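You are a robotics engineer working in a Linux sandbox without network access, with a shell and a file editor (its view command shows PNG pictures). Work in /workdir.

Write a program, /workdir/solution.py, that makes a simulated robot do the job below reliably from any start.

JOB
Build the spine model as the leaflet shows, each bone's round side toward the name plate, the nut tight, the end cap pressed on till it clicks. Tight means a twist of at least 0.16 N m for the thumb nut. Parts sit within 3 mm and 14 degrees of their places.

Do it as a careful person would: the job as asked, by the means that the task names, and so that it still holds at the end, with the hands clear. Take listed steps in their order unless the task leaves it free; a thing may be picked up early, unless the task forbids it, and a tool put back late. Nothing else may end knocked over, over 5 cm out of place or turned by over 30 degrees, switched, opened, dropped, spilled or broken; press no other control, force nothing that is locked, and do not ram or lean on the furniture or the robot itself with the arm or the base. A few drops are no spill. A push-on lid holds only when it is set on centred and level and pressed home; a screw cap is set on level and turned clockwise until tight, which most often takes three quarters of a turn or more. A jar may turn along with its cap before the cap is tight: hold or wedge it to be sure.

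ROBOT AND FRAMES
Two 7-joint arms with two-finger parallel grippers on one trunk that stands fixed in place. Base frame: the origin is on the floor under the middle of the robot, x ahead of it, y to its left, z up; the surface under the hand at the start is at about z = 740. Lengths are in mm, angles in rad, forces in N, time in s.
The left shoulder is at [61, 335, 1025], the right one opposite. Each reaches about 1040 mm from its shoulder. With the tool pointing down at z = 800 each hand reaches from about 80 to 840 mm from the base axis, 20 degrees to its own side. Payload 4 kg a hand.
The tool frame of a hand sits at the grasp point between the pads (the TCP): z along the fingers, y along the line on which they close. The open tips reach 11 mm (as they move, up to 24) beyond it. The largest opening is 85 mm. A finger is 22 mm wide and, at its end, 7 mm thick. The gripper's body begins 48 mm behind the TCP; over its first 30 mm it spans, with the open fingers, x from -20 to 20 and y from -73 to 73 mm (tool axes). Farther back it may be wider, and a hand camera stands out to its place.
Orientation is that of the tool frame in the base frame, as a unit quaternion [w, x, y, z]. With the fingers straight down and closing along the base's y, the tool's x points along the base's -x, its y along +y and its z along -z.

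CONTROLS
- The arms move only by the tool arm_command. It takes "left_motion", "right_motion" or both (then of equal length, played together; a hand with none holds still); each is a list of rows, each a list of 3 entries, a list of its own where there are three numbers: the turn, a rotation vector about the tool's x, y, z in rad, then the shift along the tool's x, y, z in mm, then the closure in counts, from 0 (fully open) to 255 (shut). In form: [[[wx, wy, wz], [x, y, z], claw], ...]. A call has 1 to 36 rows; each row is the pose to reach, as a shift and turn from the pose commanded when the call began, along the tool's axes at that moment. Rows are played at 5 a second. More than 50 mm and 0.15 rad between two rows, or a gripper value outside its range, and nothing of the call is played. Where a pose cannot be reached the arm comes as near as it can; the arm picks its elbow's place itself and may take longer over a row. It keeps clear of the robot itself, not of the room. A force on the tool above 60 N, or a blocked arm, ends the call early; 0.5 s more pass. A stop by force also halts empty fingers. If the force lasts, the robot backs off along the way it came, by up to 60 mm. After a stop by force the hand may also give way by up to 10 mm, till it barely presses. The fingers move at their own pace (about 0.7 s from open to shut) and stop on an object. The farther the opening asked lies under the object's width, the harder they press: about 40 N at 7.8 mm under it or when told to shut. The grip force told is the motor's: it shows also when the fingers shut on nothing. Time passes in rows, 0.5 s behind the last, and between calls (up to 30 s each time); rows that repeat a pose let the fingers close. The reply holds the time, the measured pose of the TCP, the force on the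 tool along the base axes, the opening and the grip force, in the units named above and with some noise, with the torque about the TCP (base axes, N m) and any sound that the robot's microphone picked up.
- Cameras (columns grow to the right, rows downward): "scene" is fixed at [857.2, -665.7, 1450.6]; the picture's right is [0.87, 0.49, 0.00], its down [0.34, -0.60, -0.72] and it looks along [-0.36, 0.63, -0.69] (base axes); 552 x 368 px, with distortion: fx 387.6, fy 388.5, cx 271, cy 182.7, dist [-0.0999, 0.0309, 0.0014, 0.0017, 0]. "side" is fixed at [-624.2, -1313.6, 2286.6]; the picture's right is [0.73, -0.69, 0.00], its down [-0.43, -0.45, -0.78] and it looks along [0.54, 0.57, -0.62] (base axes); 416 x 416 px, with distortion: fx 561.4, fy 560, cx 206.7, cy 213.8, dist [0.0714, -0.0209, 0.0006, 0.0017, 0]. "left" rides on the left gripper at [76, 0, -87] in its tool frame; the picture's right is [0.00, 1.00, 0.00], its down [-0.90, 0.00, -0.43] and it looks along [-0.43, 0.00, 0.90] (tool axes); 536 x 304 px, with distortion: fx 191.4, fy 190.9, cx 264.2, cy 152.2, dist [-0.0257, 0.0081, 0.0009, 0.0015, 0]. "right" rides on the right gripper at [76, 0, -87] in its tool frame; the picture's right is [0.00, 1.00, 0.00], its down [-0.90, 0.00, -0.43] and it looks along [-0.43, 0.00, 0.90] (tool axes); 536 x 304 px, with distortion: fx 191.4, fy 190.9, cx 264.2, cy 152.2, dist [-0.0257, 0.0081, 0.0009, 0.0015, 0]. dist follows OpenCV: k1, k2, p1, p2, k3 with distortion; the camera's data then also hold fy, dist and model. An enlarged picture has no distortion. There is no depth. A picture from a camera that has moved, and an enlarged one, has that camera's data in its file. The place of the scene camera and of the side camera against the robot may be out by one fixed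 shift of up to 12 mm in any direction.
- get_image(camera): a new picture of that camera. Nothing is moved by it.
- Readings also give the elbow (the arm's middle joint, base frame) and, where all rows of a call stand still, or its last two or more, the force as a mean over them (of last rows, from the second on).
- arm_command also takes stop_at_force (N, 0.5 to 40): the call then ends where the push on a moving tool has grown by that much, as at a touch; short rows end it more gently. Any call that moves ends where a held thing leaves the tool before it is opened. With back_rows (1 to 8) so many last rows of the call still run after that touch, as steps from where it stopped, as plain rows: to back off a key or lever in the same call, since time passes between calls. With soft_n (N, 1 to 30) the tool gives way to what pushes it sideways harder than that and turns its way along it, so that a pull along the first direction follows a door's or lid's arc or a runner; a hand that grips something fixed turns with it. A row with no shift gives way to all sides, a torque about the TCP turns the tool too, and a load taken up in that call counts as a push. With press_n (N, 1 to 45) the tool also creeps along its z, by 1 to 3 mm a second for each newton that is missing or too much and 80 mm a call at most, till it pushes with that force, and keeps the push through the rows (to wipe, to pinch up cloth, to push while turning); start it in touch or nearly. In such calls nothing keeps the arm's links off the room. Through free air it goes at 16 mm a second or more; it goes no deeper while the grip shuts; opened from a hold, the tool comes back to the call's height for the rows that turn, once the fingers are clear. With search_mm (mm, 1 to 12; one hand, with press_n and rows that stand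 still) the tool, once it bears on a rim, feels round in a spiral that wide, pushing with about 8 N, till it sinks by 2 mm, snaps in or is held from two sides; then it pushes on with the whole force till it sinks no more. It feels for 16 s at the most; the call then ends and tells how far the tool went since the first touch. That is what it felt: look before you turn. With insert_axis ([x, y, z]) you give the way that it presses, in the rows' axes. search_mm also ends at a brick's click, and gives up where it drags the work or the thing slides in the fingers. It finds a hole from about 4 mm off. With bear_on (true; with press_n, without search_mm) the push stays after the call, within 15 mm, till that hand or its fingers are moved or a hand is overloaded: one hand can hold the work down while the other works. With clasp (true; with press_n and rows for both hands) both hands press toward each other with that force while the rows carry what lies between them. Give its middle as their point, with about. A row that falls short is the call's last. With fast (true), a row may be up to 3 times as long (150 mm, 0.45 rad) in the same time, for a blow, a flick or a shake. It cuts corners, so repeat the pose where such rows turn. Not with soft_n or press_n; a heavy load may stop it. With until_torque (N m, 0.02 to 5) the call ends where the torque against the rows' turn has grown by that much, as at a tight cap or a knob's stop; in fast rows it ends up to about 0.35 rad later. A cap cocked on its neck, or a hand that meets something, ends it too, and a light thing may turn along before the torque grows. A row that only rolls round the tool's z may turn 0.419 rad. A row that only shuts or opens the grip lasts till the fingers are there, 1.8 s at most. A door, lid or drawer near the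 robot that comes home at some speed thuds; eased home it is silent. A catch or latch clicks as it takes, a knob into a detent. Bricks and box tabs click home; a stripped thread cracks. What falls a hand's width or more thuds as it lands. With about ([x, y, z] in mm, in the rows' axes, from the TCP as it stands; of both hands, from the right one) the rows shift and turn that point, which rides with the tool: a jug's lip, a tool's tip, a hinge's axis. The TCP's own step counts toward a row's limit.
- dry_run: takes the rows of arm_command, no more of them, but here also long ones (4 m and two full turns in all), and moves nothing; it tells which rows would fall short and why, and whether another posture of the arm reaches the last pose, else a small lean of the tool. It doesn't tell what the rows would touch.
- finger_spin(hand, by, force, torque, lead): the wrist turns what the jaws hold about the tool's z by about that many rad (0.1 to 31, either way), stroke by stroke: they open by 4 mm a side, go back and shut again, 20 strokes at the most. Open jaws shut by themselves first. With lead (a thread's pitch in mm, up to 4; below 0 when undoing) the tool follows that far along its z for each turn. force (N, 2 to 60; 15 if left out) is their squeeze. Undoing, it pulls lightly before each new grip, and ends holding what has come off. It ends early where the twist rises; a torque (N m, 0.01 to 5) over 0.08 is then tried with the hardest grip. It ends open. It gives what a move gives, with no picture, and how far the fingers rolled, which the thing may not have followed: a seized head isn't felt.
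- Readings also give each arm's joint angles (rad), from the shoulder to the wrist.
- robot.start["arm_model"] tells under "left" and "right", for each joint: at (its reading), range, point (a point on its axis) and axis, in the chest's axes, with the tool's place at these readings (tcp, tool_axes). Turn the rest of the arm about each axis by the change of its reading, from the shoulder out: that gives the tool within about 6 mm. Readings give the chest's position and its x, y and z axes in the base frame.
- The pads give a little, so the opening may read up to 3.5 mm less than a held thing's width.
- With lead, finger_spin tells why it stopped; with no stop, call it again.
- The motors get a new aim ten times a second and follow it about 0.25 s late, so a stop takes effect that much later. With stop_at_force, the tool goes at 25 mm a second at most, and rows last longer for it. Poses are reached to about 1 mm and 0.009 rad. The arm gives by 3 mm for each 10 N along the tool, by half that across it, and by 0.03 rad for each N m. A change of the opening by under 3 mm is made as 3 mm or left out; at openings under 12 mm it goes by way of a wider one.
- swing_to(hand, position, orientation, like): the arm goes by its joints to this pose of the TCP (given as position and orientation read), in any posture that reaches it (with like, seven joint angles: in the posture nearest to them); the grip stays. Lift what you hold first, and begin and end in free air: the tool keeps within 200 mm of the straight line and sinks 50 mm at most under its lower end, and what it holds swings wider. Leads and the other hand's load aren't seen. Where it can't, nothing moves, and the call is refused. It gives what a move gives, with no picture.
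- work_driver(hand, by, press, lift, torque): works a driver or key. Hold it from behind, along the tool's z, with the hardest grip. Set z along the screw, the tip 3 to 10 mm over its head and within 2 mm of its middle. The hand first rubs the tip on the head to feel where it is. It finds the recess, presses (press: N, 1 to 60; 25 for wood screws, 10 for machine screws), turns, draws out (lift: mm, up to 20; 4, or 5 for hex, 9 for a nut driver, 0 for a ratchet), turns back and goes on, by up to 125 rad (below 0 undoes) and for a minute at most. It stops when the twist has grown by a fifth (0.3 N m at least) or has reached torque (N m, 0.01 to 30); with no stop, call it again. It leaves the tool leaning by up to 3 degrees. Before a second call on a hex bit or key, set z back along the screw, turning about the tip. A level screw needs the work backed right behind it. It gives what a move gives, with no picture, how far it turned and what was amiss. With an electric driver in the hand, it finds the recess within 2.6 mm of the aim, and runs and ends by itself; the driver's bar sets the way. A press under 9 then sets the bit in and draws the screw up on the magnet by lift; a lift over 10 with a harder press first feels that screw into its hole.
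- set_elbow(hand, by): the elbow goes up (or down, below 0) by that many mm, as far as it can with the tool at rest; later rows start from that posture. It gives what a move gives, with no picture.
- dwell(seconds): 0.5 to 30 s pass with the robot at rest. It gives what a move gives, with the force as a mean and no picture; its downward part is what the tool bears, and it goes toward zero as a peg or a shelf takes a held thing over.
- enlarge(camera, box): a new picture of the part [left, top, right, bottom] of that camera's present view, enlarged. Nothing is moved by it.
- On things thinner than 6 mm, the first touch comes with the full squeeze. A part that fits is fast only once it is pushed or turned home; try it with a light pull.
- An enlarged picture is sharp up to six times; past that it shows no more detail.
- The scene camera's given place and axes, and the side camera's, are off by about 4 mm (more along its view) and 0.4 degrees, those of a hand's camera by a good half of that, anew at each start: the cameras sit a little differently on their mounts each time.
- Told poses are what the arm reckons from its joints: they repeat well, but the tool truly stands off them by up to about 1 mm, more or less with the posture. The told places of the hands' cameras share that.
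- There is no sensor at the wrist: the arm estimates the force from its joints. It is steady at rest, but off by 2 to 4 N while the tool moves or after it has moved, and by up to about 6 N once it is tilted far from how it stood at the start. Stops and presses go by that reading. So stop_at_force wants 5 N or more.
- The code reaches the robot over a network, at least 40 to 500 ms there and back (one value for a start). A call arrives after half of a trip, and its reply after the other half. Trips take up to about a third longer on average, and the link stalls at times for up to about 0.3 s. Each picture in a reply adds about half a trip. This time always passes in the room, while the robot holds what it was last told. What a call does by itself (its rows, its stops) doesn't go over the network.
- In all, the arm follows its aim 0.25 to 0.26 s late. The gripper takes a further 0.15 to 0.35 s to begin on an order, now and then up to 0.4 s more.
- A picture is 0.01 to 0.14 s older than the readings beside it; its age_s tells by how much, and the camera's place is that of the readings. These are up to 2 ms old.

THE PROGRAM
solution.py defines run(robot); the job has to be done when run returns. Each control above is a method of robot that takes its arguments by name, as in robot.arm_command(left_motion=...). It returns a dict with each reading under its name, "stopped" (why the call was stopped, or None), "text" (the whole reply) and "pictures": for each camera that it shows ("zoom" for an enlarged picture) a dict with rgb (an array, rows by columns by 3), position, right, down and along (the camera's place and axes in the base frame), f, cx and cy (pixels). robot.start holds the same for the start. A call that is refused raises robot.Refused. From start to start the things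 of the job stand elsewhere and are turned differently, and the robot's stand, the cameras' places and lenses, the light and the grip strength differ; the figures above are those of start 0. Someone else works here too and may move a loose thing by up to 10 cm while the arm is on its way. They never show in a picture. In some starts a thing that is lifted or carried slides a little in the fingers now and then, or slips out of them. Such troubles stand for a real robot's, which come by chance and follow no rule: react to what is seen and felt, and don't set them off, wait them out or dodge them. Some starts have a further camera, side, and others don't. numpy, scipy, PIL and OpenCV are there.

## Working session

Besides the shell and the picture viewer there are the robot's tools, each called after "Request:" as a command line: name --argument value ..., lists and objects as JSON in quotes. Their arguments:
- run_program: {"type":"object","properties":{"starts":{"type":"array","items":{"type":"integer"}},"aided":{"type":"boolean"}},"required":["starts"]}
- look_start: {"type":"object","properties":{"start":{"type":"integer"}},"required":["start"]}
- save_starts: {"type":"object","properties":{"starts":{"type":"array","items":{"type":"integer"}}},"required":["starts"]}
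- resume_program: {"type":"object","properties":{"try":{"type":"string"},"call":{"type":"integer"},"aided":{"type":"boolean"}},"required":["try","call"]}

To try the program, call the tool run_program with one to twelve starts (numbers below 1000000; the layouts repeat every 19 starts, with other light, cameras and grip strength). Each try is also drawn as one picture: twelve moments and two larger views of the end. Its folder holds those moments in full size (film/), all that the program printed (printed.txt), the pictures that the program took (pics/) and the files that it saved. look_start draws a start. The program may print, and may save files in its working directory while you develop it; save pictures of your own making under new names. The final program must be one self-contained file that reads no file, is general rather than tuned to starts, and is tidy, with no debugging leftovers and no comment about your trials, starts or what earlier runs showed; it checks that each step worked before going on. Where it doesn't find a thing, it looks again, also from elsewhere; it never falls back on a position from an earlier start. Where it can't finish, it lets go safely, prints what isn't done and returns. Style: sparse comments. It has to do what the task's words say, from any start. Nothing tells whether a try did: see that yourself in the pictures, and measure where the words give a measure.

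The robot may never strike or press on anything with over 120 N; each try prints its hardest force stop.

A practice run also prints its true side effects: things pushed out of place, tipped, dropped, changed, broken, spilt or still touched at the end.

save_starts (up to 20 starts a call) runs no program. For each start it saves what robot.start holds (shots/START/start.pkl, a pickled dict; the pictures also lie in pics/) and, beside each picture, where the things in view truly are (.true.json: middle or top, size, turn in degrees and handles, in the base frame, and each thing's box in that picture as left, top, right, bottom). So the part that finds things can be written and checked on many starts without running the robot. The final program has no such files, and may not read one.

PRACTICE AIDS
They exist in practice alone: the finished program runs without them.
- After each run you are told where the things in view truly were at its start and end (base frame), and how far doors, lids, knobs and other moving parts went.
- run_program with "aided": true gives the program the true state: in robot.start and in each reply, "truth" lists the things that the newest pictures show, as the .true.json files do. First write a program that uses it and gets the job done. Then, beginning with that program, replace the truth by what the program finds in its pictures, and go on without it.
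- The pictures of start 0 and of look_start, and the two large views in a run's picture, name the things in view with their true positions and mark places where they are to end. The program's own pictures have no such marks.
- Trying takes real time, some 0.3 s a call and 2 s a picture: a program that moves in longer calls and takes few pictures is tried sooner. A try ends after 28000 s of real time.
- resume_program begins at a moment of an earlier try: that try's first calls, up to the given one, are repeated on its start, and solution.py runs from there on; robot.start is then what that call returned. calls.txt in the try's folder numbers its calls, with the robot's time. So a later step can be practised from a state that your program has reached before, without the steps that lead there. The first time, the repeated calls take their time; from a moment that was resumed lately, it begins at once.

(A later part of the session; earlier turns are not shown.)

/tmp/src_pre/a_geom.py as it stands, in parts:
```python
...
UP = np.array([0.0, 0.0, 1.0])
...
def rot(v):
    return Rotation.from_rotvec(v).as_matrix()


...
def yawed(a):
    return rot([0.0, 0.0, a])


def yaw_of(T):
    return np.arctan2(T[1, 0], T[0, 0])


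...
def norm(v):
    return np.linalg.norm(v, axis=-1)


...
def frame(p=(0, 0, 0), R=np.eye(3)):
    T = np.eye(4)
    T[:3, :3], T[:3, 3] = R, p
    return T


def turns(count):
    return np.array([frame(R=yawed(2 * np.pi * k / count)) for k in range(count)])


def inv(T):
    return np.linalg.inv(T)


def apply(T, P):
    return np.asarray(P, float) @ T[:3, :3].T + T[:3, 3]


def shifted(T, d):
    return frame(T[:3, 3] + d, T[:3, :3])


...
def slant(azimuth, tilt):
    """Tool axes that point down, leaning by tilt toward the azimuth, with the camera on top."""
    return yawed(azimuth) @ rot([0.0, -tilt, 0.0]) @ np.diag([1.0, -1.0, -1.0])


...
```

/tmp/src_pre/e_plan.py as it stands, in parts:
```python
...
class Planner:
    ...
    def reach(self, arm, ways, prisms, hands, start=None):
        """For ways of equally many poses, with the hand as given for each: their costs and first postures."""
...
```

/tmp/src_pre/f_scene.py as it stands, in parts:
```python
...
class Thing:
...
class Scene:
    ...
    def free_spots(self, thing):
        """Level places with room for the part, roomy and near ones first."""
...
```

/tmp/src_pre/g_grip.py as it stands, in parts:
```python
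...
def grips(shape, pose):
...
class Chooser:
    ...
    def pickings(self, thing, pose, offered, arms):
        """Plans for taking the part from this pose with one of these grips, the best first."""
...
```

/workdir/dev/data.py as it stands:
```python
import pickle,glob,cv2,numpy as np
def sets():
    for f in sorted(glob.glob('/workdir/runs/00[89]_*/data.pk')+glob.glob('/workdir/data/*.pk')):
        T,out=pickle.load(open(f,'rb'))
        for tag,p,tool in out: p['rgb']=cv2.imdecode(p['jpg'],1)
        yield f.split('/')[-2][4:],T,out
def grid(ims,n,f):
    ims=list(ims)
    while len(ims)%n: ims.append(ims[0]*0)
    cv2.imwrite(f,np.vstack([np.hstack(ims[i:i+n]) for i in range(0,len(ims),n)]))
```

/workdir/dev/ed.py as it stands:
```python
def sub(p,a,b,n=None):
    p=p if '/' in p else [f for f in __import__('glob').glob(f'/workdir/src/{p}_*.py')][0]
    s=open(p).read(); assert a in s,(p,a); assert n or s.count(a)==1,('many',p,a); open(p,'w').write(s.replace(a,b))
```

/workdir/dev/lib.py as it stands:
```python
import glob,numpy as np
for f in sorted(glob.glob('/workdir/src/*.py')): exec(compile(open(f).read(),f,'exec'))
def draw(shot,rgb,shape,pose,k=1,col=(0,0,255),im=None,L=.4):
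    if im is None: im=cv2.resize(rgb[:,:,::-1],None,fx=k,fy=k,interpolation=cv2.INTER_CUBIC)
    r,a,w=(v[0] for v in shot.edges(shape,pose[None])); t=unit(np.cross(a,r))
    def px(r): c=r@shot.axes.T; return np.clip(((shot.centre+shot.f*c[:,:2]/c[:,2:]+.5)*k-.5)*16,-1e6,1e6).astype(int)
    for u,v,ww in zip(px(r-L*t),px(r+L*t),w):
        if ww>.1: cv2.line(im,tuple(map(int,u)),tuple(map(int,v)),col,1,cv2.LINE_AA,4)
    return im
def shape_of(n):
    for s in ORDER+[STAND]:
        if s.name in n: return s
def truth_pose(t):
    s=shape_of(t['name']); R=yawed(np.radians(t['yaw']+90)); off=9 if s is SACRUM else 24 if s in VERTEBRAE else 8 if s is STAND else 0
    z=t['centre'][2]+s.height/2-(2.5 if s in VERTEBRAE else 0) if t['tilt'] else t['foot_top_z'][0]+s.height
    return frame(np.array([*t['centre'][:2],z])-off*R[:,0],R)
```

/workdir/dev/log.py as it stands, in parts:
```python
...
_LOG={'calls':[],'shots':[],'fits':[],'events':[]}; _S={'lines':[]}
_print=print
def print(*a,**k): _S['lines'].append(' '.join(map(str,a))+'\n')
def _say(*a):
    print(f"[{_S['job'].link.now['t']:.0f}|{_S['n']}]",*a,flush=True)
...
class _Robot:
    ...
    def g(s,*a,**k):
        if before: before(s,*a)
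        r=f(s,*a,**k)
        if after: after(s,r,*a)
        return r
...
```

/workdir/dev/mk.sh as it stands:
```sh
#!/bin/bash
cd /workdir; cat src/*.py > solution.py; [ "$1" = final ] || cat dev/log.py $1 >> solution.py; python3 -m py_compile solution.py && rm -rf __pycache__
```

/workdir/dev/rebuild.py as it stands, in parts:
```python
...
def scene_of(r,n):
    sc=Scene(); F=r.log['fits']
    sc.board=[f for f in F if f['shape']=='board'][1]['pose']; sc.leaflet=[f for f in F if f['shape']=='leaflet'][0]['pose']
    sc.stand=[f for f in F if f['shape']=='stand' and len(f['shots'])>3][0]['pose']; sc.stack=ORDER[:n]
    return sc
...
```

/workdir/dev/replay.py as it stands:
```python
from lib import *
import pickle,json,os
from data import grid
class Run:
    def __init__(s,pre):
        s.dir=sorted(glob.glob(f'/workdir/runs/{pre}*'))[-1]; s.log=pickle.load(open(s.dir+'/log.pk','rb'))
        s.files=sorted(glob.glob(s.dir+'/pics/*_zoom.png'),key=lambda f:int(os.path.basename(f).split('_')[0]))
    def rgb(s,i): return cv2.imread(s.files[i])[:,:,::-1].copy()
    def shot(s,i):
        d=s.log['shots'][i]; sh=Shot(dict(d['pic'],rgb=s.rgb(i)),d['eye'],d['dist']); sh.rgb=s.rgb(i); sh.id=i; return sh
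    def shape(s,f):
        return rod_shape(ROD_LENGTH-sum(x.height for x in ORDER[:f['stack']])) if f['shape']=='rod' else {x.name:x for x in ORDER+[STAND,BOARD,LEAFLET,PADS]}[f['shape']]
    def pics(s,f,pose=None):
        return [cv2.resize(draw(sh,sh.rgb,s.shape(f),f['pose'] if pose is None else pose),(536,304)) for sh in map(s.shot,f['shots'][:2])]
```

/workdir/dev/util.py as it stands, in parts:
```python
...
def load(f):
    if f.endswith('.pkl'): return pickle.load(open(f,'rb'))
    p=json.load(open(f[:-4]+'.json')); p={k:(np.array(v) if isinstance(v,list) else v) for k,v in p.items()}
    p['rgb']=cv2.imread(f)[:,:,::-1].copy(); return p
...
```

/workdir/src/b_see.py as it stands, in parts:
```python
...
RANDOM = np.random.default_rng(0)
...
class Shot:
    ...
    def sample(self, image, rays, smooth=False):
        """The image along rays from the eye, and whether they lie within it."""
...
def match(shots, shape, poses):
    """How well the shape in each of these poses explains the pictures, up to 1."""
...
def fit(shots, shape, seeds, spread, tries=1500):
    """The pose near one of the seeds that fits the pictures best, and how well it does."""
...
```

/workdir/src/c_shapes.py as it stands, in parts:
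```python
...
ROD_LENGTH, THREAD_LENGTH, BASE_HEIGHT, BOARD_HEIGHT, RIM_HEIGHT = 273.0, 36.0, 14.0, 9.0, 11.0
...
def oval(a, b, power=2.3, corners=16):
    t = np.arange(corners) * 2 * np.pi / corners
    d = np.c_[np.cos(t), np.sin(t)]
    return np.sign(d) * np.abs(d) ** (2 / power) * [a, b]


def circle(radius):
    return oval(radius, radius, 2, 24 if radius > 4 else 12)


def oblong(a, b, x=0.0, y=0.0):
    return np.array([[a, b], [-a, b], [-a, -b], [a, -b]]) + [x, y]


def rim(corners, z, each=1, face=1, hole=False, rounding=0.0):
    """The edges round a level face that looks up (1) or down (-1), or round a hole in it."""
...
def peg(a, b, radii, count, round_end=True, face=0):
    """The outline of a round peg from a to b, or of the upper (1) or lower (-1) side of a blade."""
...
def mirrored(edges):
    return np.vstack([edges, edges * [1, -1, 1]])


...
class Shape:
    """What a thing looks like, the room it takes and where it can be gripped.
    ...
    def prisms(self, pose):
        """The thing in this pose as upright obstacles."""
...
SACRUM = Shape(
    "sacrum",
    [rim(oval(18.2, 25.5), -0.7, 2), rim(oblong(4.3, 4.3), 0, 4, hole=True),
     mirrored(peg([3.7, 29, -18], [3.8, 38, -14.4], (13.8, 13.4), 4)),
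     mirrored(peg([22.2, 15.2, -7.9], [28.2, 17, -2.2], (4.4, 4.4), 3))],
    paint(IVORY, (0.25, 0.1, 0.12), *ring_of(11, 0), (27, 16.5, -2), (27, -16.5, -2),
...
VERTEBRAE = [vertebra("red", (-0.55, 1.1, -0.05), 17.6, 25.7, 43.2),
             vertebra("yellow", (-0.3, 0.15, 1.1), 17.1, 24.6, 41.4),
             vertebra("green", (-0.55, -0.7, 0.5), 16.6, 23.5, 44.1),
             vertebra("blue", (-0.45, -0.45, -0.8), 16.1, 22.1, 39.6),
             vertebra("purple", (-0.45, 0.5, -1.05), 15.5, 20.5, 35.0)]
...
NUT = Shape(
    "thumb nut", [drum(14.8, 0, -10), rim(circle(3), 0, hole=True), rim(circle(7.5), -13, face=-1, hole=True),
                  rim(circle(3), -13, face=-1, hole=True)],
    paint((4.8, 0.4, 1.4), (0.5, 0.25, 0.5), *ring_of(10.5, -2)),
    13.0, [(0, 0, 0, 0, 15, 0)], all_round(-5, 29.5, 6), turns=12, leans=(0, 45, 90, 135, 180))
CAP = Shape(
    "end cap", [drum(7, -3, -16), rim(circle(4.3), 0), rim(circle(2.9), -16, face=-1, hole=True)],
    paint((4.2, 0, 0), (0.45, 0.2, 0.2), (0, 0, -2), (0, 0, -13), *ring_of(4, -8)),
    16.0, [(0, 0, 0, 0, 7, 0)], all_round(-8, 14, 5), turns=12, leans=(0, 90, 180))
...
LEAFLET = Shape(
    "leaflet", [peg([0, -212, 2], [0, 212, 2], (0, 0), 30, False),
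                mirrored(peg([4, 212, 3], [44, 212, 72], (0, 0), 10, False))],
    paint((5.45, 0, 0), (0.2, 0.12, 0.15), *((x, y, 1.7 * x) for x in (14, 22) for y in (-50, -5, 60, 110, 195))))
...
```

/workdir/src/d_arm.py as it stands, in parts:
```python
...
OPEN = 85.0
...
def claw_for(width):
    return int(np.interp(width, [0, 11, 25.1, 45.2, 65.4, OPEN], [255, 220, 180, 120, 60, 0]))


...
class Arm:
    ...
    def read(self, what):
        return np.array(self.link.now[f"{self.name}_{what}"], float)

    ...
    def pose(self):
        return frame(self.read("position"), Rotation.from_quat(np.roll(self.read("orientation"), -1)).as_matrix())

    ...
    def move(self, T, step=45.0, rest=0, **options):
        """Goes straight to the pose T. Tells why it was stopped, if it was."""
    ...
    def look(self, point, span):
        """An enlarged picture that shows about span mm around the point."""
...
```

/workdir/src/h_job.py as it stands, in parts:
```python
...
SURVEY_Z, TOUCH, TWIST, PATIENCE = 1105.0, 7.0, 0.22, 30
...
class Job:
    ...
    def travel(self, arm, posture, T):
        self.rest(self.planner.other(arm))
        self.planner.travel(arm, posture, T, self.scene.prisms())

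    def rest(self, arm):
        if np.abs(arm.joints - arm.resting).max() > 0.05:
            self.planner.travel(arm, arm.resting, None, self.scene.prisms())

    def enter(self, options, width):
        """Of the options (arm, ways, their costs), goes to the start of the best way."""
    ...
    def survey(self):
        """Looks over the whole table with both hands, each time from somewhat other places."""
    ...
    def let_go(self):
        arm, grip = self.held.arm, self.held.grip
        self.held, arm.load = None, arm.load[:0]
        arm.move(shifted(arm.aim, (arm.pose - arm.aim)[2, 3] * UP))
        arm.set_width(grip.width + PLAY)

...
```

View /workdir/pics/p.png

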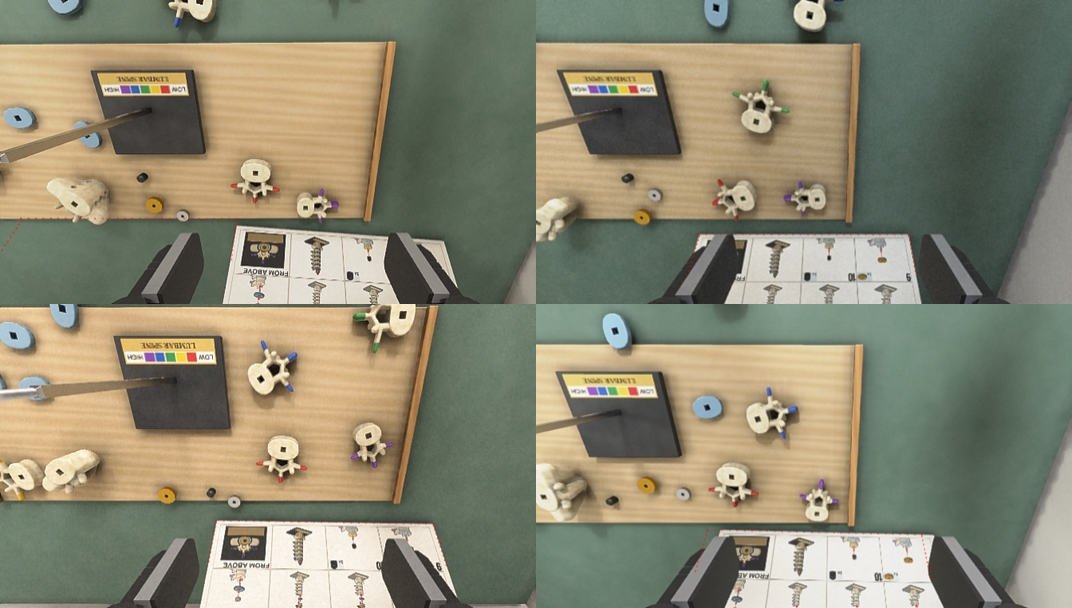

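```bash
cd /workdir; export OMP_NUM_THREADS=1 OPENBLAS_NUM_THREADS=1; cat > /tmp/e5.py <<'E'
from ed import sub
sub('f','''            seeds = [self.board @ frame([190, y, -BOARD_HEIGHT]) for y in range(-100, 401, 50)]
            self.leaflet = fit(shots[:1], LEAFLET, seeds, [18, 25, 0, 0, 0, 0.06], 6000).pose
''','''            self.find_leaflet(shots)

    def find_leaflet(self, shots):
        found = [fit(shots, LEAFLET, self.board @ frame([190, y, -BOARD_HEIGHT]), [15, 30, 0, 0, 0, 0.06], 3000)
                 for y in range(-350, 401, 50)]
        self.leaflet = max(found, key=lambda f: f.score * ((inv(self.board) @ f.pose)[0, 3] > 158)).pose
''')
E
dev/py /tmp/e5.py; cat > dev/t14.py <<'E'
from rebuild import *
import time
ims=[]
for d in sorted(glob.glob('runs/031*')+glob.glob('runs/026*')):
    r=Run(d[5:]); sc=scene_of(r,0); old=inv(sc.board)@sc.leaflet
    sh=[r.shot(i) for i in [f for f in r.log['fits'] if f['shape']=='board'][0]['shots']]
    t=time.time(); sc.find_leaflet(sh); rel=inv(sc.board)@sc.leaflet
    print(d[-2:],old[:2,3].round(),rel[:2,3].round(),round(np.degrees(yaw_of(rel)),1),[round(float(match([s],LEAFLET,sc.leaflet[None])[0]),2) for s in sh],round(time.time()-t))
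    if d[-2:] in('60','67'): ims+=[cv2.resize(draw(s,s.rgb,LEAFLET,sc.leaflet,L=3),(536,304)) for s in sh[:3]]
grid(ims,3,'pics/p.png')
E
dev/py dev/t14.py; grep -B7 -A2 "rod is not" runs/031_start68/log.txt | cut -c1-130 | head -22; grep -A12 "PICK sacrum left" runs/031_start71/log.txt | cut -c1-130 | head -40
```

```text
38 [195. 253.] [196. 252.] 0.4 [0.62, 0.25, 0.08, 0.06] 12
39 [198. 236.] [198. 237.] -4.0 [0.71, 0.57, 0.2, 0.09] 12
40 [206. 242.] [207. 265.] -2.9 [0.46, 0.71, 0.19, 0.05] 12
46 [194. 269.] [193. 269.] 4.1 [0.76, 0.27, 0.14, 0.05] 11
47 [201. 258.] [200. 258.] -3.5 [0.69, 0.66, 0.18, 0.06] 12
51 [189. 291.] [189. 291.] -1.6 [0.59, 0.71, 0.23, 0.08] 12
60 [ 151. -100.] [189. 322.] -5.5 [0.44, 0.28, 0.14, 0.04] 11
61 [189. 276.] [188. 276.] -0.1 [0.63, 0.69, 0.28, 0.14] 11
62 [199. 238.] [199. 239.] -1.2 [0.69, 0.32, 0.16, 0.05] 11
63 [178. 257.] [178. 258.] 3.2 [0.7, 0.29, 0.12, 0.07] 11
64 [200. 253.] [200. 254.] -2.4 [0.57, 0.28, 0.12, 0.09] 11
67 [174. 296.] [175. 321.] -1.7 [0.44, 0.71, 0.15, 0.05] 11
68 [178. 260.] [178. 260.] 1.6 [0.72, 0.3, 0.1, 0.07] 11
69 [205. 257.] [205. 257.] 2.6 [0.6, 0.27, 0.12, 0.07] 11
71 [200. 255.] [200. 256.] 5.0 [0.66, 0.67, 0.08, 0.02] 11
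72 [202. 252.] [202. 278.] 0.0 [0.5, 0.74, 0.09, 0.03] 11
73 [167. 324.] [166. 323.] -0.3 [0.69, 0.24, 0.1, 0.07] 11
74 [184. 239.] [184. 239.] -0.9 [0.68, 0.28, 0.08, 0.08] 11
[312|199]   touch (-0.4 0.3 3) (-0.1 -1.6 3.3)
[332|213]   <genexpr> yellow 0.52/0.73 d (1 0.6 -1.8) (-1 0 0) # 56
[332|213]   measure yellow 0.51/0.68 d (-0.1 0.6 0) (0 0 0) # 56
[332|213] PICK yellow-tipped vertebra left pitch 58 w 48.6 at (690.9 -279.7 761.5) lean 0 
[341|218]   pick yellow 0.60/0.67 d (0.3 -0.3 -0.6) (0 0 0) # 58
[345|220]   held 48.6 30.6
[357|228]   find_rod rod 0.20/0.57 d (0.2 -0.2 -0.7) (0 0 0) # 59
Trouble: the rod is not where it was seen.
[402|271] SURVEY #81 stand (553.2 18 763) (0.9) gre(494 307) yel(689 -279) pur(669 351) blu(406 17) dis(560 -278) dis(447 136) dis
[434|280]   <genexpr> yellow 0.64/0.78 d (2.2 -1 -0.5) (0 0 0) # 81
[434|280]   measure yellow 0.64/0.72 d (-0.5 0.3 0) (0 0 0) # 81
[434|280] PICK yellow-tipped vertebra left pitch 58 w 48.6 at (691.4 -280.1 761.5) lean 0 
[443|285]   pick yellow 0.61/0.72 d (0.3 0.2 -0.5) (0 0 0) # 83
[446|287]   held 48.6 31.4
[455|293]   find_rod rod 0.22/0.61 d (0.1 -0.1 -0.6) (0 0 0) # 84
Trouble: the rod is not where it was seen.
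[494|333] SURVEY #106 stand (552.5 17.9 763) (0.4) yel(690 -279) gre(494 307) blu(406 17) pur(668 351) dis(532 -382) dis(447 137) 
[524|341]   <genexpr> yellow 0.64/0.78 d (1.4 -0.9 -0.4) (0 -1 1) # 106
[167|104] PICK sacrum left pitch 58 w 29.6 at (691.3 -284.8 778.7) lean 0 
[198|116]   pick sacrum 0.60/0.66 d (1.9 -0.5 -0.2) (0 0 -2) # 47
[202|118]   held 29.7 27.7
[218|128]   find_rod rod 0.40/0.60 d (-2 1.9 -0.2) (0 0 0) # 48
[218|129]   in_hand sacrum 0.37/0.55 d (1.3 -1.8 0.1) (0 0 4) # 50
[218|129]   in_hand sacrum 0.56/0.60 d (0.9 -4.3 -2.7) (9 -1 2) # 50
[224|132]   lowered False (-0.7 -0.1 276.8) F (0.5 0.9 1.5) w 29.7 rod (552.1 -132.8)
Trouble: the sacrum did not go down the rod.
[228|138]   find_rod rod 0.39/0.59 d (0.1 -0.1 -0.4) (0 0 0) # 51
[228|139]   in_hand sacrum 0.37/0.53 d (1.2 -1.8 0.1) (0 0 4) # 53
[228|139]   in_hand sacrum 0.54/0.59 d (0.8 -4.3 -2.9) (8 -1 3) # 53
[233|142]   lowered False (0.2 0.3 276.8) F (-0.5 -1.3 3) w 29.7 rod (552.2 -133)
Trouble: the sacrum did not go down the rod.
--
[267|168] PICK sacrum left pitch 58 w 29.6 at (693.1 -287.1 778.7) lean 0 
[276|173]   pick sacrum 0.62/0.67 d (0 -1.9 -0.2) (0 0 -3) # 59
[280|175]   held 29.7 27.6
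[285|180]   find_rod rod 0.39/0.58 d (0.1 0 -0.5) (0 0 0) # 60
[285|181]   in_hand sacrum 0.57/0.63 d (0.2 -2.6 -0.1) (0 0 1) # 62
[285|181]   in_hand sacrum 0.59/0.63 d (0.2 -3.2 -0.6) (1 0 1) # 62
[303|186]   touch (-0.3 -0.3 4.4) (0.9 1.4 2.1)
[303|186]   lowered True (-0.3 -0.3 0.4) F (0.9 1.4 2.1) w 29.7 rod (552.1 -133.1)
[306|190]   mount sacrum 0.35/0.57 d (-0.1 0 0.2) (0 0 3) # 63
[334|202]   <genexpr> disc 0.95/0.86 d (1.3 1.9 -0.2) (1 0 0) # 64
[334|202]   measure disc 0.94/0.83 d (0 -0.1 0) (0 0 0) # 64
[334|202] PICK disc right pitch 52 w 34.0 at (413.1 -154.6 744.5) lean 0 
[343|208]   pick disc 0.87/0.85 d (0.4 0 0) (0 0 0) # 66
```

View /workdir/pics/p.png

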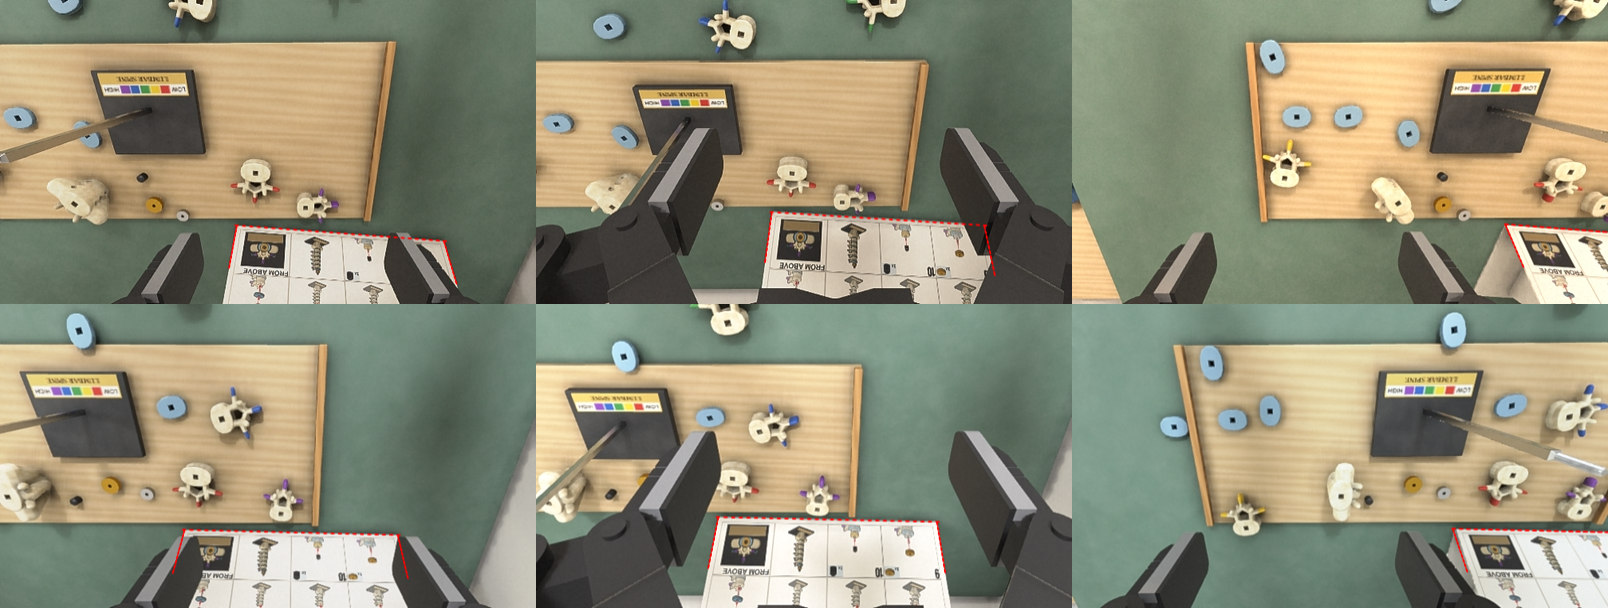

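```bash
cd /workdir; export OMP_NUM_THREADS=1 OPENBLAS_NUM_THREADS=1; cat > /tmp/e6.py <<'E'
from ed import sub
sub('f','''[15, 30, 0, 0, 0, 0.06], 3000)
                 for y in range(-350, 401, 50)]''','''[15, 30, 0, 0, 0, 0.06], 2500)
                 for y in range(-250, 401, 50)]''')
sub('f','self.find_leaflet(shots)','self.find_leaflet(shots[:3])')
E
dev/py /tmp/e6.py; grep -B9 -A9 "no hand" runs/031_start61/log.txt | cut -c1-110; grep -B9 -A12 -m1 "did not go" runs/031_start73/log.txt | cut -c1-120; cat > dev/t15.py <<'E'
from replay import *
v=[]
for pre in ('031_start68','031_start71','031_start73'):
    r=Run(pre)
    for f in r.log['fits']:
        if f['who']=='find_rod' and f['shape']=='rod':
            sh=[r.shot(i) for i in f['shots']]; s=r.shape(f); a=RANDOM.uniform(0,6.3)
            b=fit(sh,s,shifted(f['pose'],22*np.array([np.cos(a),np.sin(a),0])),f['spread'],1500)
            v.append([f['score'],f['snug'],b.score,b.snug])
v=np.array(v); print(np.percentile(v,[0,5,50,95,100],axis=0).round(2))
E
dev/py dev/t15.py
```

```text
[1189|581] STOP finger_spin the twist at the wrist rose to the torque asked for
[1189|581] spin 12.13 [602.8, -132.9, 1032.4]
[1252|583] STOP finger_spin the twist at the wrist rose to the torque asked for
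[1252|583] spin 0.017 [602.5, -132.6, 1033.3]
[1271|589]   measure thumb  0.58/0.56 d (-0.1 0.2 0.5) (0 0 0) # 131
[1280|595]   <genexpr> end ca 0.69/0.76 d (-0.2 2.1 -0.9) (1 -2 0) # 133
[1280|595]   <genexpr> end ca 0.69/0.77 d (0 2.3 -0.9) (0 0 0) # 133
[1280|595]   <genexpr> end ca 0.50/0.65 d (1.2 2 -0.1) (0 0 4) # 133
[1280|595]   <genexpr> end ca 0.66/0.82 d (-0.1 2.1 -3.6) (1 0 0) # 133
Trouble: no hand can take the end cap from where it lies.
[1298|603]   <genexpr> end ca 0.69/0.73 d (-0.4 -0.5 -4.1) (0 -3 0) # 135
[1298|603]   <genexpr> end ca 0.68/0.78 d (-1 -0.5 -2) (1 2 0) # 135
[1298|603]   <genexpr> end ca 0.63/0.52 d (-9.3 8.1 -2.6) (-2 2 92) # 135
[1298|603]   <genexpr> end ca 0.68/0.75 d (-0.7 -0.7 -3.7) (-1 -2 0) # 135
[1298|603]   measure end ca 0.69/0.68 d (0.1 -0.3 0) (0 0 0) # 135
[1298|603] PICK end cap right pitch 30 w 14 at (720.1 -163.3 757) lean 0 
[1310|608]   pick end ca 0.69/0.67 d (0.6 0.5 -0.2) (0 0 0) # 137
[1314|610]   held 14.1 24.5
[1322|616]   find_rod thumb  0.83/0.62 d (-0.8 -0.1 -0.3) (0 0 0) # 138
[749|436]   held 34.0 24.1
[767|445]   find_rod rod 0.41/0.66 d (-0.8 0.2 -0.3) (0 0 0) # 115
[767|446]   in_hand disc 0.67/0.53 d (0.1 -1.1 -0.2) (0 0 1) # 117
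[767|446]   in_hand disc 0.68/0.74 d (0.2 -1 -1.8) (-1 3 1) # 117
[775|450]   touch (0 0.2 40.1) (-0.1 -1.1 1)
[776|451]   touch (0 0.2 40.1) (-0.2 -1.1 0.6)
[779|453]   touch (-0.2 0.1 41.7) (-0.8 1 -1.1)
[781|455]   touch (0.3 0.6 43.2) (-1.6 -0.2 -1.1)
[781|455]   lowered False (0.3 0.6 39.2) F (-1.6 -0.2 -1.1) w 32.8 rod (551.6 67)
Trouble: the disc did not go down the rod.
[788|461]   find_rod rod 0.41/0.64 d (0.1 0.1 -0.3) (0 0 0) # 118
[788|462]   in_hand disc 0.65/0.60 d (0.2 -1.8 -0.2) (0 0 0) # 120
[788|462]   in_hand disc 0.68/0.75 d (-0.2 -1.4 -2.7) (-1 0 1) # 120
[796|466]   touch (0.3 -0.1 33.8) (-1.3 0.8 -2)
[798|467]   touch (0.3 -0.1 33.5) (-1.1 1.1 -2.5)
[800|469]   touch (0.1 0.2 35.8) (0.4 1.4 -2.3)
[802|471]   touch (0.3 0.4 38) (-1.1 0 -1.5)
[802|471]   lowered False (0.3 0.4 34) F (-1.1 0 -1.5) w 32.8 rod (551.6 67.1)
Trouble: the disc did not go down the rod.
[809|477]   find_rod rod 0.41/0.62 d (-0.1 0 0) (0 0 0) # 121
[809|478]   in_hand disc 0.66/0.57 d (0.2 -1.7 -0.1) (0 0 -1) # 123
[809|478]   in_hand disc 0.66/0.75 d (-0.3 -1.5 -2.7) (-3 0 0) # 123
[[0.2  0.55 0.02 0.24]
 [0.39 0.57 0.03 0.26]
 [0.48 0.67 0.16 0.36]
 [0.57 0.72 0.29 0.47]
 [0.65 0.76 0.33 0.57]]
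```

```bash
cd /workdir; export OMP_NUM_THREADS=1 OPENBLAS_NUM_THREADS=1; dev/py - <<'E'
from ed import sub
sub('h','if rod.score < 0.22:','if rod.score < 0.22 and rod.snug < 0.54:')
E
cat > dev/t9.py <<'E'
from replay import *
import re
for d in sorted(glob.glob('runs/02[06]*')+glob.glob('runs/03[1-9]*')):
    if not os.path.exists(d+'/log.pk'): continue
    log=pickle.load(open(d+'/log.pk','rb')); L=open(d+'/log.txt').read().split('\n')
    calls={c[0]:c for c in log.get('calls',[])}
    for i,l in enumerate(L):
        m=re.match(r'\[\d+\|(\d+)\] STOP (\w+).*\((\w+) hand\): the held',l)
        if m:
            pick=[x for x in L[:i] if 'PICK' in x][-1]; name=pick.split()[2][:3]
            c=calls.get(int(m[1])); p=c[3][m[3]+'_position'] if c else None
            sv=[x for x in L[i:] if 'SURVEY' in x][:1]
            print(d[-2:],name,re.search(r'pitch \d+',pick)[0],re.search(r'at \(.*\)',pick)[0],m[2][:5],p,re.findall(name+r'\([^)]*\)L?\d*',sv[0])[:3] if sv and name!='dis' else '')
E
dev/py dev/t9.py
```

```text
t9 sac pitch 45 at (677.2 -186.7 778.7) arm_c None ['sac(684 -232)']
t9 dis pitch 52 at (571.8 -277.1 753.5) swing None 
t9 dis pitch 52 at (395.8 -98.2 744.5) arm_c None 
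38 red pitch 15 at (711.4 189.1 761.5) arm_c [718.4, 170.6, 834.2] ['red(708 195)']
38 yel pitch 52 at (751.8 -263.8 761.5) arm_c [721.5, -259.2, 833.2] ['yel(746 -267)']
60 pur pitch 30 at (691.4 236.9 761.5) swing [592.9, 153.1, 943.4] ['pur(615 154)']
64 dis pitch 52 at (424 77.9 744.5) swing [492.8, 114.5, 1058.7] 
67 dis pitch 30 at (627.9 -531.7 744.5) arm_c [627.6, -535.2, 826.2] 
67 dis pitch 15 at (494.7 -108.5 750.2) arm_c [552.1, -184.1, 1074.4] 
67 dis pitch 15 at (577 -279.3 753.5) swing [543.0, -110.5, 1048.6] 
67 thu pitch 30 at (728.4 -130.1 755.5) arm_c [727.9, -135.4, 837.2] ['thu(700 -157)L177']
69 sac pitch 45 at (676.5 -86.6 778.7) arm_c [556.7, 23.0, 853.8] ['sac(382 194)']
69 blu pitch 30 at (399.5 334.2 752.5) swing [453.2, 348.7, 891.6] ['blu(314 363)']
69 dis pitch 30 at (564.4 -231.8 753.5) arm_c [563.9, -236.0, 835.6] 
69 dis pitch 30 at (561.4 -227.1 753.5) swing [567.8, -135.2, 926.9] 
71 dis pitch 52 at (535.5 -344.4 753.5) swing [477.1, -63.6, 1070.2] 
73 dis pitch 30 at (565.2 -148.1 753.5) arm_c [499.1, 19.3, 1073.6] 
```

```bash
cd /workdir; cp -r src bak/v5; cat > dev/drop.py <<'E'


# ---- drop experiment
def truth_pose(t,s):
    R=yawed(np.radians(t['yaw']+90)); off=9 if s is SACRUM else 24 if s in VERTEBRAE else 0
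    return frame(np.array([*t['centre'][:2],t['foot_top_z'][0]+s.height])-off*R[:,0],R)
def _run(robot):
    job=Job(robot); sc=job.scene
    for arm in job.arms:
        arm.move(shifted(arm.pose, max(0, SURVEY_Z - arm.pose[2, 3]) * UP)); arm.resting = arm.joints
    job.survey()
    live=[t for t in sc.loose if t.shape in [SACRUM,*VERTEBRAE,NUT,CAP]]; res={}; odd=[]
    for k in range(44):
        if not live: break
        t=live[0]; live=live[1:]
        try:
            gs=[g for g in grips(t.shape,t.pose) if -g.tool[2,2]<.9 and g.tool[2,0]>0] 
            plan=job.chooser.pickings(t,t.pose,gs,job.arms)[0]; arm=plan.arm
            job.pick(plan)
            far=Thing(t.shape,shifted(t.pose,[500-t.pose[0,3],0,0])); spots=sc.free_spots(far)[:3]; h=RANDOM.choice([80,150,230,300])
            c,q,T=min(((c[0],q[0],T) for s in spots for turn in turns(6) for T in [frame([*s[:2],arm.pose[2,3]-60+h],turn[:3,:3]@arm.pose[:3,:3])] for c,q in [job.planner.reach(arm,[[T]],sc.prisms(),[arm.hand])]),key=lambda x:x[0])
            job.travel(arm,q,T)
            v=RANDOM.normal(size=3)*[8,8,0]
            arm.claw=claw_for(min(85,plan.grip.width+25)); job.held=None; arm.load=arm.load[:0]
            arm.move(shifted(T,v*4),norm(v)+.1,rest=6)
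            job.rest(arm)
        except (Trouble,IndexError,ValueError) as e:
            _say('exp trouble',t.shape.name,e); h=0
            if job.held: job.let_go()
        tr=[x for c in('scene','left','right') for x in robot.get_image(camera=c)['truth'] if t.shape.name in x['name']][:1]
        if t in sc.loose: sc.loose.remove(t)
        if not tr: res.setdefault(t.shape.name[:3],[]).append(f'{h}:lost'); continue
        x=tr[0]; res.setdefault(t.shape.name[:3],[]).append(f"{h}:{x['tilt']}")
        t.pose=truth_pose(x,t.shape); sc.loose.append(t)
        if x['tilt']<8 and h: live.append(t)
        elif x['tilt']>25:
            c=np.array(x['centre']); t.pose=frame(c+30*UP); odd.append((t,x))
    _print(res)
    _LOG['odd']=[]
    for t,x in odd:
        c=np.array(x['centre']); ids=[]
        for az,tilt in ((None,.15),(0,.6),(1.6,.6),(-1.6,.6)):
            ways=[[frame(c,slant(a,tilt))@frame([-35,0,-85])] for a in (np.arange(8)*.785 if az is None else (az,az+.4,az-.4))]
            try:
                arm,way=job.enter([(a,ways,0) for a in job.arms],OPEN); ids.append(arm.look(c,2*t.shape.radius+45).id)
            except Trouble: pass
        _LOG['odd'].append((x,ids)); _print(x['name'][:6],x['centre'],x['size'],x['yaw'],x['tilt'],ids)
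    job.survey()
    _LOG['final']=[x for c in('scene','left','right') for x in robot.get_image(camera=c)['truth']]
E
dev/mk.sh dev/drop.py
```

```text
(no output)
```

Request:
run_program --starts '[74,63]' --aided true

```text
start 74: the program ran to its end; ended at 651 s after 345 calls; force stops 0; side effects: spine nut was dropped, not set down; spine red was dropped, not set down; spine sacrum was dropped, not set down; spine yellow was dropped, not set down; picture: runs/032_start74/film.png
truly, at the start (base frame, mm): sacrum middle [750.0, -141.0, 780.0], turned 13.0 degrees; spinal disc middle [445.0, -39.0, 750.0], turned 150.0 degrees; red-tipped vertebra middle [679.0, 200.0, 764.0], turned 5.0 degrees; spinal disc middle [462.0, -204.0, 753.0], turned -131.0 degrees; yellow-tipped vertebra middle [739.0, -279.0, 764.0], turned -137.0 degrees; spinal disc middle [465.0, -281.0, 753.0], turned -56.0 degrees; green-tipped vertebra middle [408.0, 177.0, 755.0], turned 116.0 degrees; spinal disc middle [565.0, -118.0, 753.0], turned -94.0 degrees; blue-tipped vertebra middle [476.0, 311.0, 764.0], turned -58.0 degrees; spinal disc middle [565.0, -200.0, 753.0], turned -81.0 degrees; purple-tipped vertebra middle [665.0, 321.0, 764.0], turned 12.0 degrees; spinal disc middle [565.0, -282.0, 753.0], turned -90.0 degrees; steel collar middle [711.0, 92.0, 753.0], turned -154.0 degrees; thumb nut middle [662.0, -35.0, 755.0], turned -162.0 degrees; end cap middle [733.0, -10.0, 757.0], turned 54.0 degrees; spine stand middle [560.0, 17.0, 892.0], turned -90.0 degrees
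truly, at the end (base frame, mm): sacrum middle [789.0, -246.0, 765.0], turned 3.0 degrees; spinal disc middle [445.0, -39.0, 750.0], turned 150.0 degrees; red-tipped vertebra middle [601.0, 168.0, 764.0], turned -49.0 degrees; spinal disc middle [462.0, -204.0, 753.0], turned -131.0 degrees; yellow-tipped vertebra middle [445.0, -381.0, 755.0], turned 79.0 degrees; spinal disc middle [465.0, -281.0, 753.0], turned -56.0 degrees; green-tipped vertebra middle [391.0, 324.0, 755.0], turned -90.0 degrees; spinal disc middle [565.0, -118.0, 753.0], turned -94.0 degrees; blue-tipped vertebra middle [478.0, 312.0, 764.0], turned -60.0 degrees; spinal disc middle [565.0, -200.0, 753.0], turned -81.0 degrees; purple-tipped vertebra middle [623.0, 356.0, 771.0], turned 9.0 degrees; spinal disc middle [565.0, -282.0, 753.0], turned -90.0 degrees; steel collar middle [711.0, 92.0, 753.0], turned -154.0 degrees; thumb nut middle [567.0, 122.0, 755.0], turned 137.0 degrees; end cap middle [212.0, -31.0, 747.0], turned -83.0 degrees
{'red': ['150:0', '0:0'], 'pur': ['80:10'], 'yel': ['300:0', '150:0', '0:0'], 'gre': ['80:0', '230:0', '0:0'], 'blu': ['0:0'], 'thu': ['230:180'], 'sac': ['300:0', '150:0', '230:89'], 'end': ['80:88']}
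thumb  [567.0, 122.0, 755.0] [30.0, 30.0, 13.0] 137.0 180 [35, 36, 37]
end ca [212.0, -31.0, 747.0] [14.0, 14.0, 16.0] -83.0 88 [38, 39, 40]
sacrum [789.0, -246.0, 765.0] [102.0, 52.0, 63.0] 3.0 89 [41, 42, 43, 44]
calls 345 cpu 54 troubles 0 | [635|342] SURVEY #65 stand (550.9 15.5 763) (0.6) red(599 166) gre(389 321) yel(446 -381) blu(477 313) pur(622 354) dis(444 -43) dis(466 -282) dis(566 -282) dis(566 -200) dis(462 -204) dis(565 -118) t

start 63: the program ran to its end; ended at 415 s after 253 calls; force stops 0; side effects: none; picture: runs/032_start63/film.png
truly, at the start (base frame, mm): sacrum middle [653.0, -134.0, 780.0], turned 75.0 degrees; spinal disc middle [408.0, 86.0, 744.0], turned -13.0 degrees; red-tipped vertebra middle [707.0, 196.0, 764.0], turned 82.0 degrees; spinal disc middle [501.0, -282.0, 753.0], turned 1.0 degrees; yellow-tipped vertebra middle [683.0, -261.0, 764.0], turned 159.0 degrees; spinal disc middle [346.0, -287.0, 744.0], turned 12.0 degrees; green-tipped vertebra middle [528.0, 282.0, 764.0], turned -1.0 degrees; spinal disc middle [418.0, -9.0, 744.0], turned 35.0 degrees; blue-tipped vertebra middle [569.0, 172.0, 764.0], turned 166.0 degrees; spinal disc middle [565.0, -200.0, 753.0], turned -81.0 degrees; purple-tipped vertebra middle [718.0, 321.0, 764.0], turned 171.0 degrees; spinal disc middle [565.0, -282.0, 753.0], turned -90.0 degrees; steel collar middle [685.0, 52.0, 753.0], turned -36.0 degrees; thumb nut middle [753.0, 7.0, 755.0], turned 131.0 degrees; end cap middle [757.0, -153.0, 757.0], turned -102.0 degrees; spine stand middle [560.0, 17.0, 892.0], turned -90.0 degrees
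truly, at the end (base frame, mm): sacrum middle [290.0, -162.0, 762.0], turned 84.0 degrees; spinal disc middle [408.0, 86.0, 744.0], turned -13.0 degrees; red-tipped vertebra middle [707.0, 196.0, 764.0], turned 82.0 degrees; spinal disc middle [501.0, -282.0, 753.0], turned 1.0 degrees; yellow-tipped vertebra middle [683.0, -261.0, 764.0], turned 159.0 degrees; spinal disc middle [346.0, -287.0, 744.0], turned 12.0 degrees; green-tipped vertebra middle [392.0, 185.0, 755.0], turned 44.0 degrees; spinal disc middle [418.0, -9.0, 744.0], turned 35.0 degrees; blue-tipped vertebra middle [537.0, 262.0, 764.0], turned 169.0 degrees; spinal disc middle [565.0, -200.0, 753.0], turned -81.0 degrees; purple-tipped vertebra middle [303.0, 608.0, 755.0], turned 159.0 degrees; spinal disc middle [565.0, -282.0, 753.0], turned -90.0 degrees; steel collar middle [685.0, 52.0, 753.0], turned -36.0 degrees; thumb nut middle [494.0, -180.0, 755.0], turned 106.0 degrees; end cap middle [582.0, -68.0, 756.0], turned 110.0 degrees
{'gre': ['80:0', '80:0', '0:0'], 'red': ['0:0'], 'blu': ['0:0'], 'yel': ['0:0'], 'pur': ['230:0', '0:0'], 'sac': ['80:76'], 'thu': ['80:180'], 'end': ['230:88']}
sacrum [290.0, -162.0, 762.0] [102.0, 52.0, 63.0] 84.0 76 [29, 30, 31]
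thumb  [494.0, -180.0, 755.0] [30.0, 30.0, 13.0] 106.0 180 [32, 33, 34, 35]
end ca [582.0, -68.0, 756.0] [14.0, 14.0, 16.0] 110.0 88 [36, 37, 38, 39]
calls 253 cpu 51 troubles 0 | [399|250] SURVEY #60 stand (552.6 17.4 763) (0.5) red(706 195) blu(537 261) gre(391 185) yel(685 -262) dis(503 -283) dis(348 -288) dis(567 -201) dis(567 -282) dis(419 -10) dis(407 86) thu(496 -181) st
```

```bash
cd /workdir; export OMP_NUM_THREADS=1 OPENBLAS_NUM_THREADS=1; dev/py - <<'E'
from replay import *
a,b=Run('032_start74'),Run('032_start63')
ims=[a.rgb(i) for i in (41,42,43,44)]+[b.rgb(i) for i in (29,30,31,32)]+[a.rgb(36)]
print(ims[0].shape)
grid([cv2.resize(i[:,:,::-1],(536,304))[:,70:466] for i in ims],3,'pics/p.png')
E
grep -c . runs/032_start74/log.txt; grep "exp trouble" runs/032*/log.txt | cut -c1-140 | head -12; grep SURVEY runs/032*/log.txt | tail -3 | cut -c1-400
```

```text
(306, 536, 3)
69
runs/032_start63/log.txt:[90|55] exp trouble red-tipped vertebra list index out of range
runs/032_start63/log.txt:[104|65] exp trouble blue-tipped vertebra the blue-tipped vertebra is not between the fingers
runs/032_start63/log.txt:[104|68] exp trouble yellow-tipped vertebra list index out of range
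runs/032_start63/log.txt:[245|149] exp trouble purple-tipped vertebra list index out of range
runs/032_start63/log.txt:[245|152] exp trouble green-tipped vertebra list index out of range
runs/032_start74/log.txt:[219|112] exp trouble blue-tipped vertebra the blue-tipped vertebra is not between the fingers
runs/032_start74/log.txt:[341|174] exp trouble red-tipped vertebra the red-tipped vertebra is not between the fingers
runs/032_start74/log.txt:[443|227] exp trouble yellow-tipped vertebra list index out of range
runs/032_start74/log.txt:[443|230] exp trouble green-tipped vertebra list index out of range
runs/032_start63/log.txt:[399|250] SURVEY #60 stand (552.6 17.4 763) (0.5) red(706 195) blu(537 261) gre(391 185) yel(685 -262) dis(503 -283) dis(348 -288) dis(567 -201) dis(567 -282) dis(419 -10) dis(407 86) thu(496 -181) ste(685 52) end(657 -7)L79
runs/032_start74/log.txt:[34|37] SURVEY #22 stand (551.5 15.5 763) (0.2) red(677 198) pur(664 318) yel(740 -279) gre(406 175) blu(476 311) dis(447 -35) dis(566 -282) dis(566 -201) dis(466 -281) dis(463 -204) dis(565 -119) thu(660 -38) sac(750 -140) ste(709 90) end(731 -13)
runs/032_start74/log.txt:[635|342] SURVEY #65 stand (550.9 15.5 763) (0.6) red(599 166) gre(389 321) yel(446 -381) blu(477 313) pur(622 354) dis(444 -43) dis(466 -282) dis(566 -282) dis(566 -200) dis(462 -204) dis(565 -118) thu(566 119) ste(709 90)L53 sac(438 -224) end(456 -359)L170
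```

View /workdir/pics/p.png

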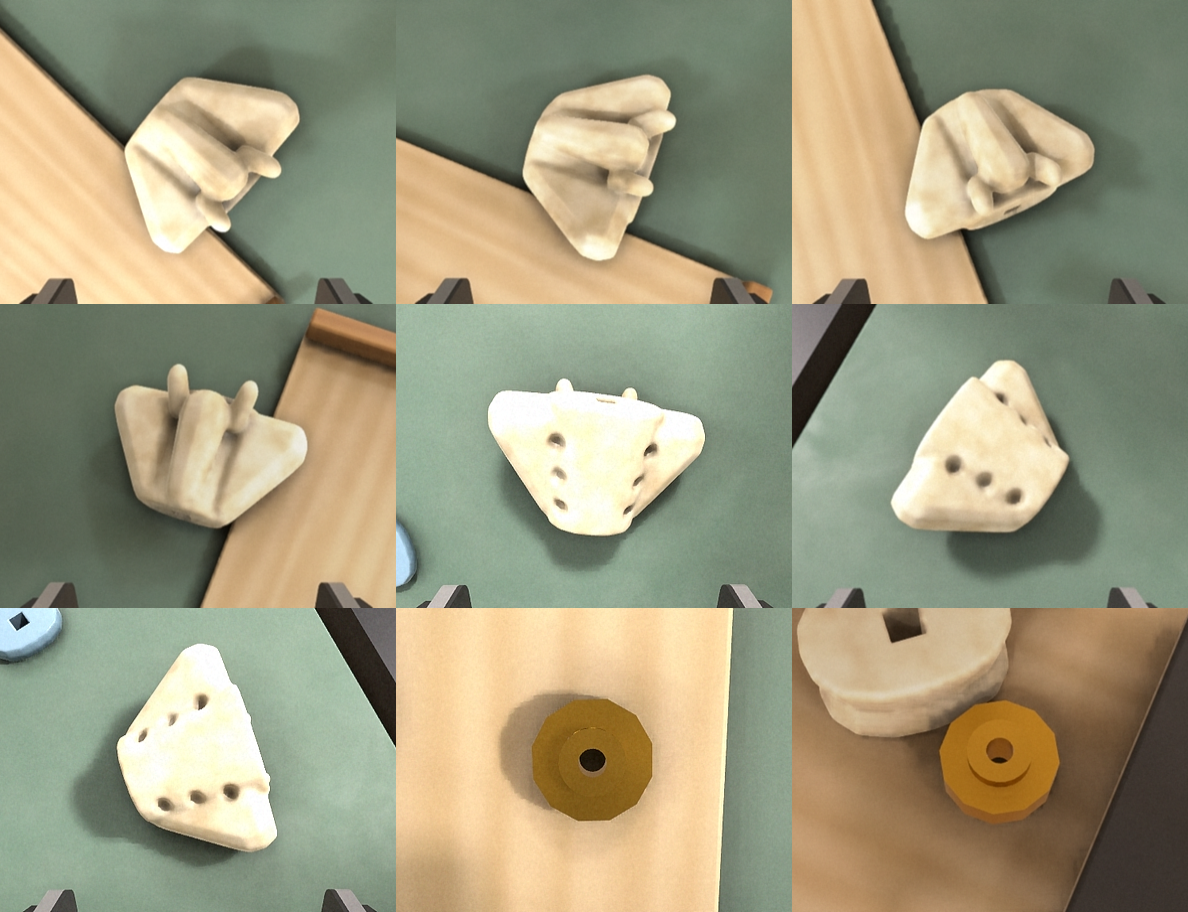

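```bash
cd /workdir; export OMP_NUM_THREADS=1 OPENBLAS_NUM_THREADS=1; cat > dev/t16.py <<'E'
from replay import *
a,b=Run('032_start74'),Run('032_start63')
S=Shape('s',[rim(oval(18.2, 25.5), -0.7, 2), rim(oblong(4.3, 4.3), 0, 4, hole=True),
     mirrored(peg([3.7, 29, -18], [3.8, 38, -14.4], (13.8, 13.4), 4)),
     mirrored(peg([22.2, 15.2, -7.9], [28.2, 17, -2.2], (4.4, 4.4), 3)),
     mirrored(peg([4, 38, -15], [4, 12, -50], (12.5, 11), 8,False))],height=59.5,core=(16,34,32))
def rect(sh,P,axis,val,k=4):
    u,v=np.meshgrid(np.arange(-60,60,1/k),np.arange(15,-70,-1/k))
    pts={0:np.stack([u*0+val,u,v],-1),1:np.stack([u,u*0+val,v],-1)}[axis]
    im,_=sh.sample(sh.rgb,(apply(P,pts)-sh.eye).astype(np.float32),True); im=im[:,:,::-1].copy()
    for g in range(-60,61,10):
        for h in range(10,-71,-10): cv2.circle(im,((g+60)*k,(15-h)*k),1+(g==0 or h==0),(255,0,0),-1)
    return im
ims=[];out=[]
for r,ids,c,ln in ((a,(41,42,43,44),[789,-246,765],-89),(b,(29,30,31),[290,-162,762],76)):
    sh=[r.shot(i) for i in ids]
    seeds=[frame(c)@t@frame(R=rot([0,np.radians(ln),0]))@frame([-8,0,28]) for t in turns(36)]
    f=fit(sh,S,seeds,[5,5,5,.2,.2,.1],20000); f=fit(sh,S,f.pose,[2,2,2,.05,.05,.05],5000); print(f.score,f.snug,f.pose.round(2)); out.append(f.pose)
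    ims+=[cv2.resize(draw(s,s.rgb,S,f.pose,2)[66:-66,196:-196],(480,340)) for s in sh[1:3]]+[rect(sh[0],f.pose,0,4)]
pickle.dump(out,open('/tmp/sac.pk','wb'))
grid(ims,3,'pics/p.png')
E
dev/py dev/t16.py
```

```text
0.43020138498229366 0.38305095965252867 [[ 7.0000e-02 -1.0000e+00  5.0000e-02  7.9033e+02]
 [-6.0000e-02 -5.0000e-02 -1.0000e+00 -2.7514e+02]
 [ 1.0000e+00  7.0000e-02 -7.0000e-02  7.5905e+02]
 [ 0.0000e+00  0.0000e+00  0.0000e+00  1.0000e+00]]
0.4473377211558807 0.40217485841933365 [[-2.8000e-01 -1.3000e-01 -9.5000e-01  2.6507e+02]
 [-7.0000e-02 -9.8000e-01  1.6000e-01 -1.5862e+02]
 [-9.6000e-01  1.1000e-01  2.6000e-01  7.8060e+02]
 [ 0.0000e+00  0.0000e+00  0.0000e+00  1.0000e+00]]
```

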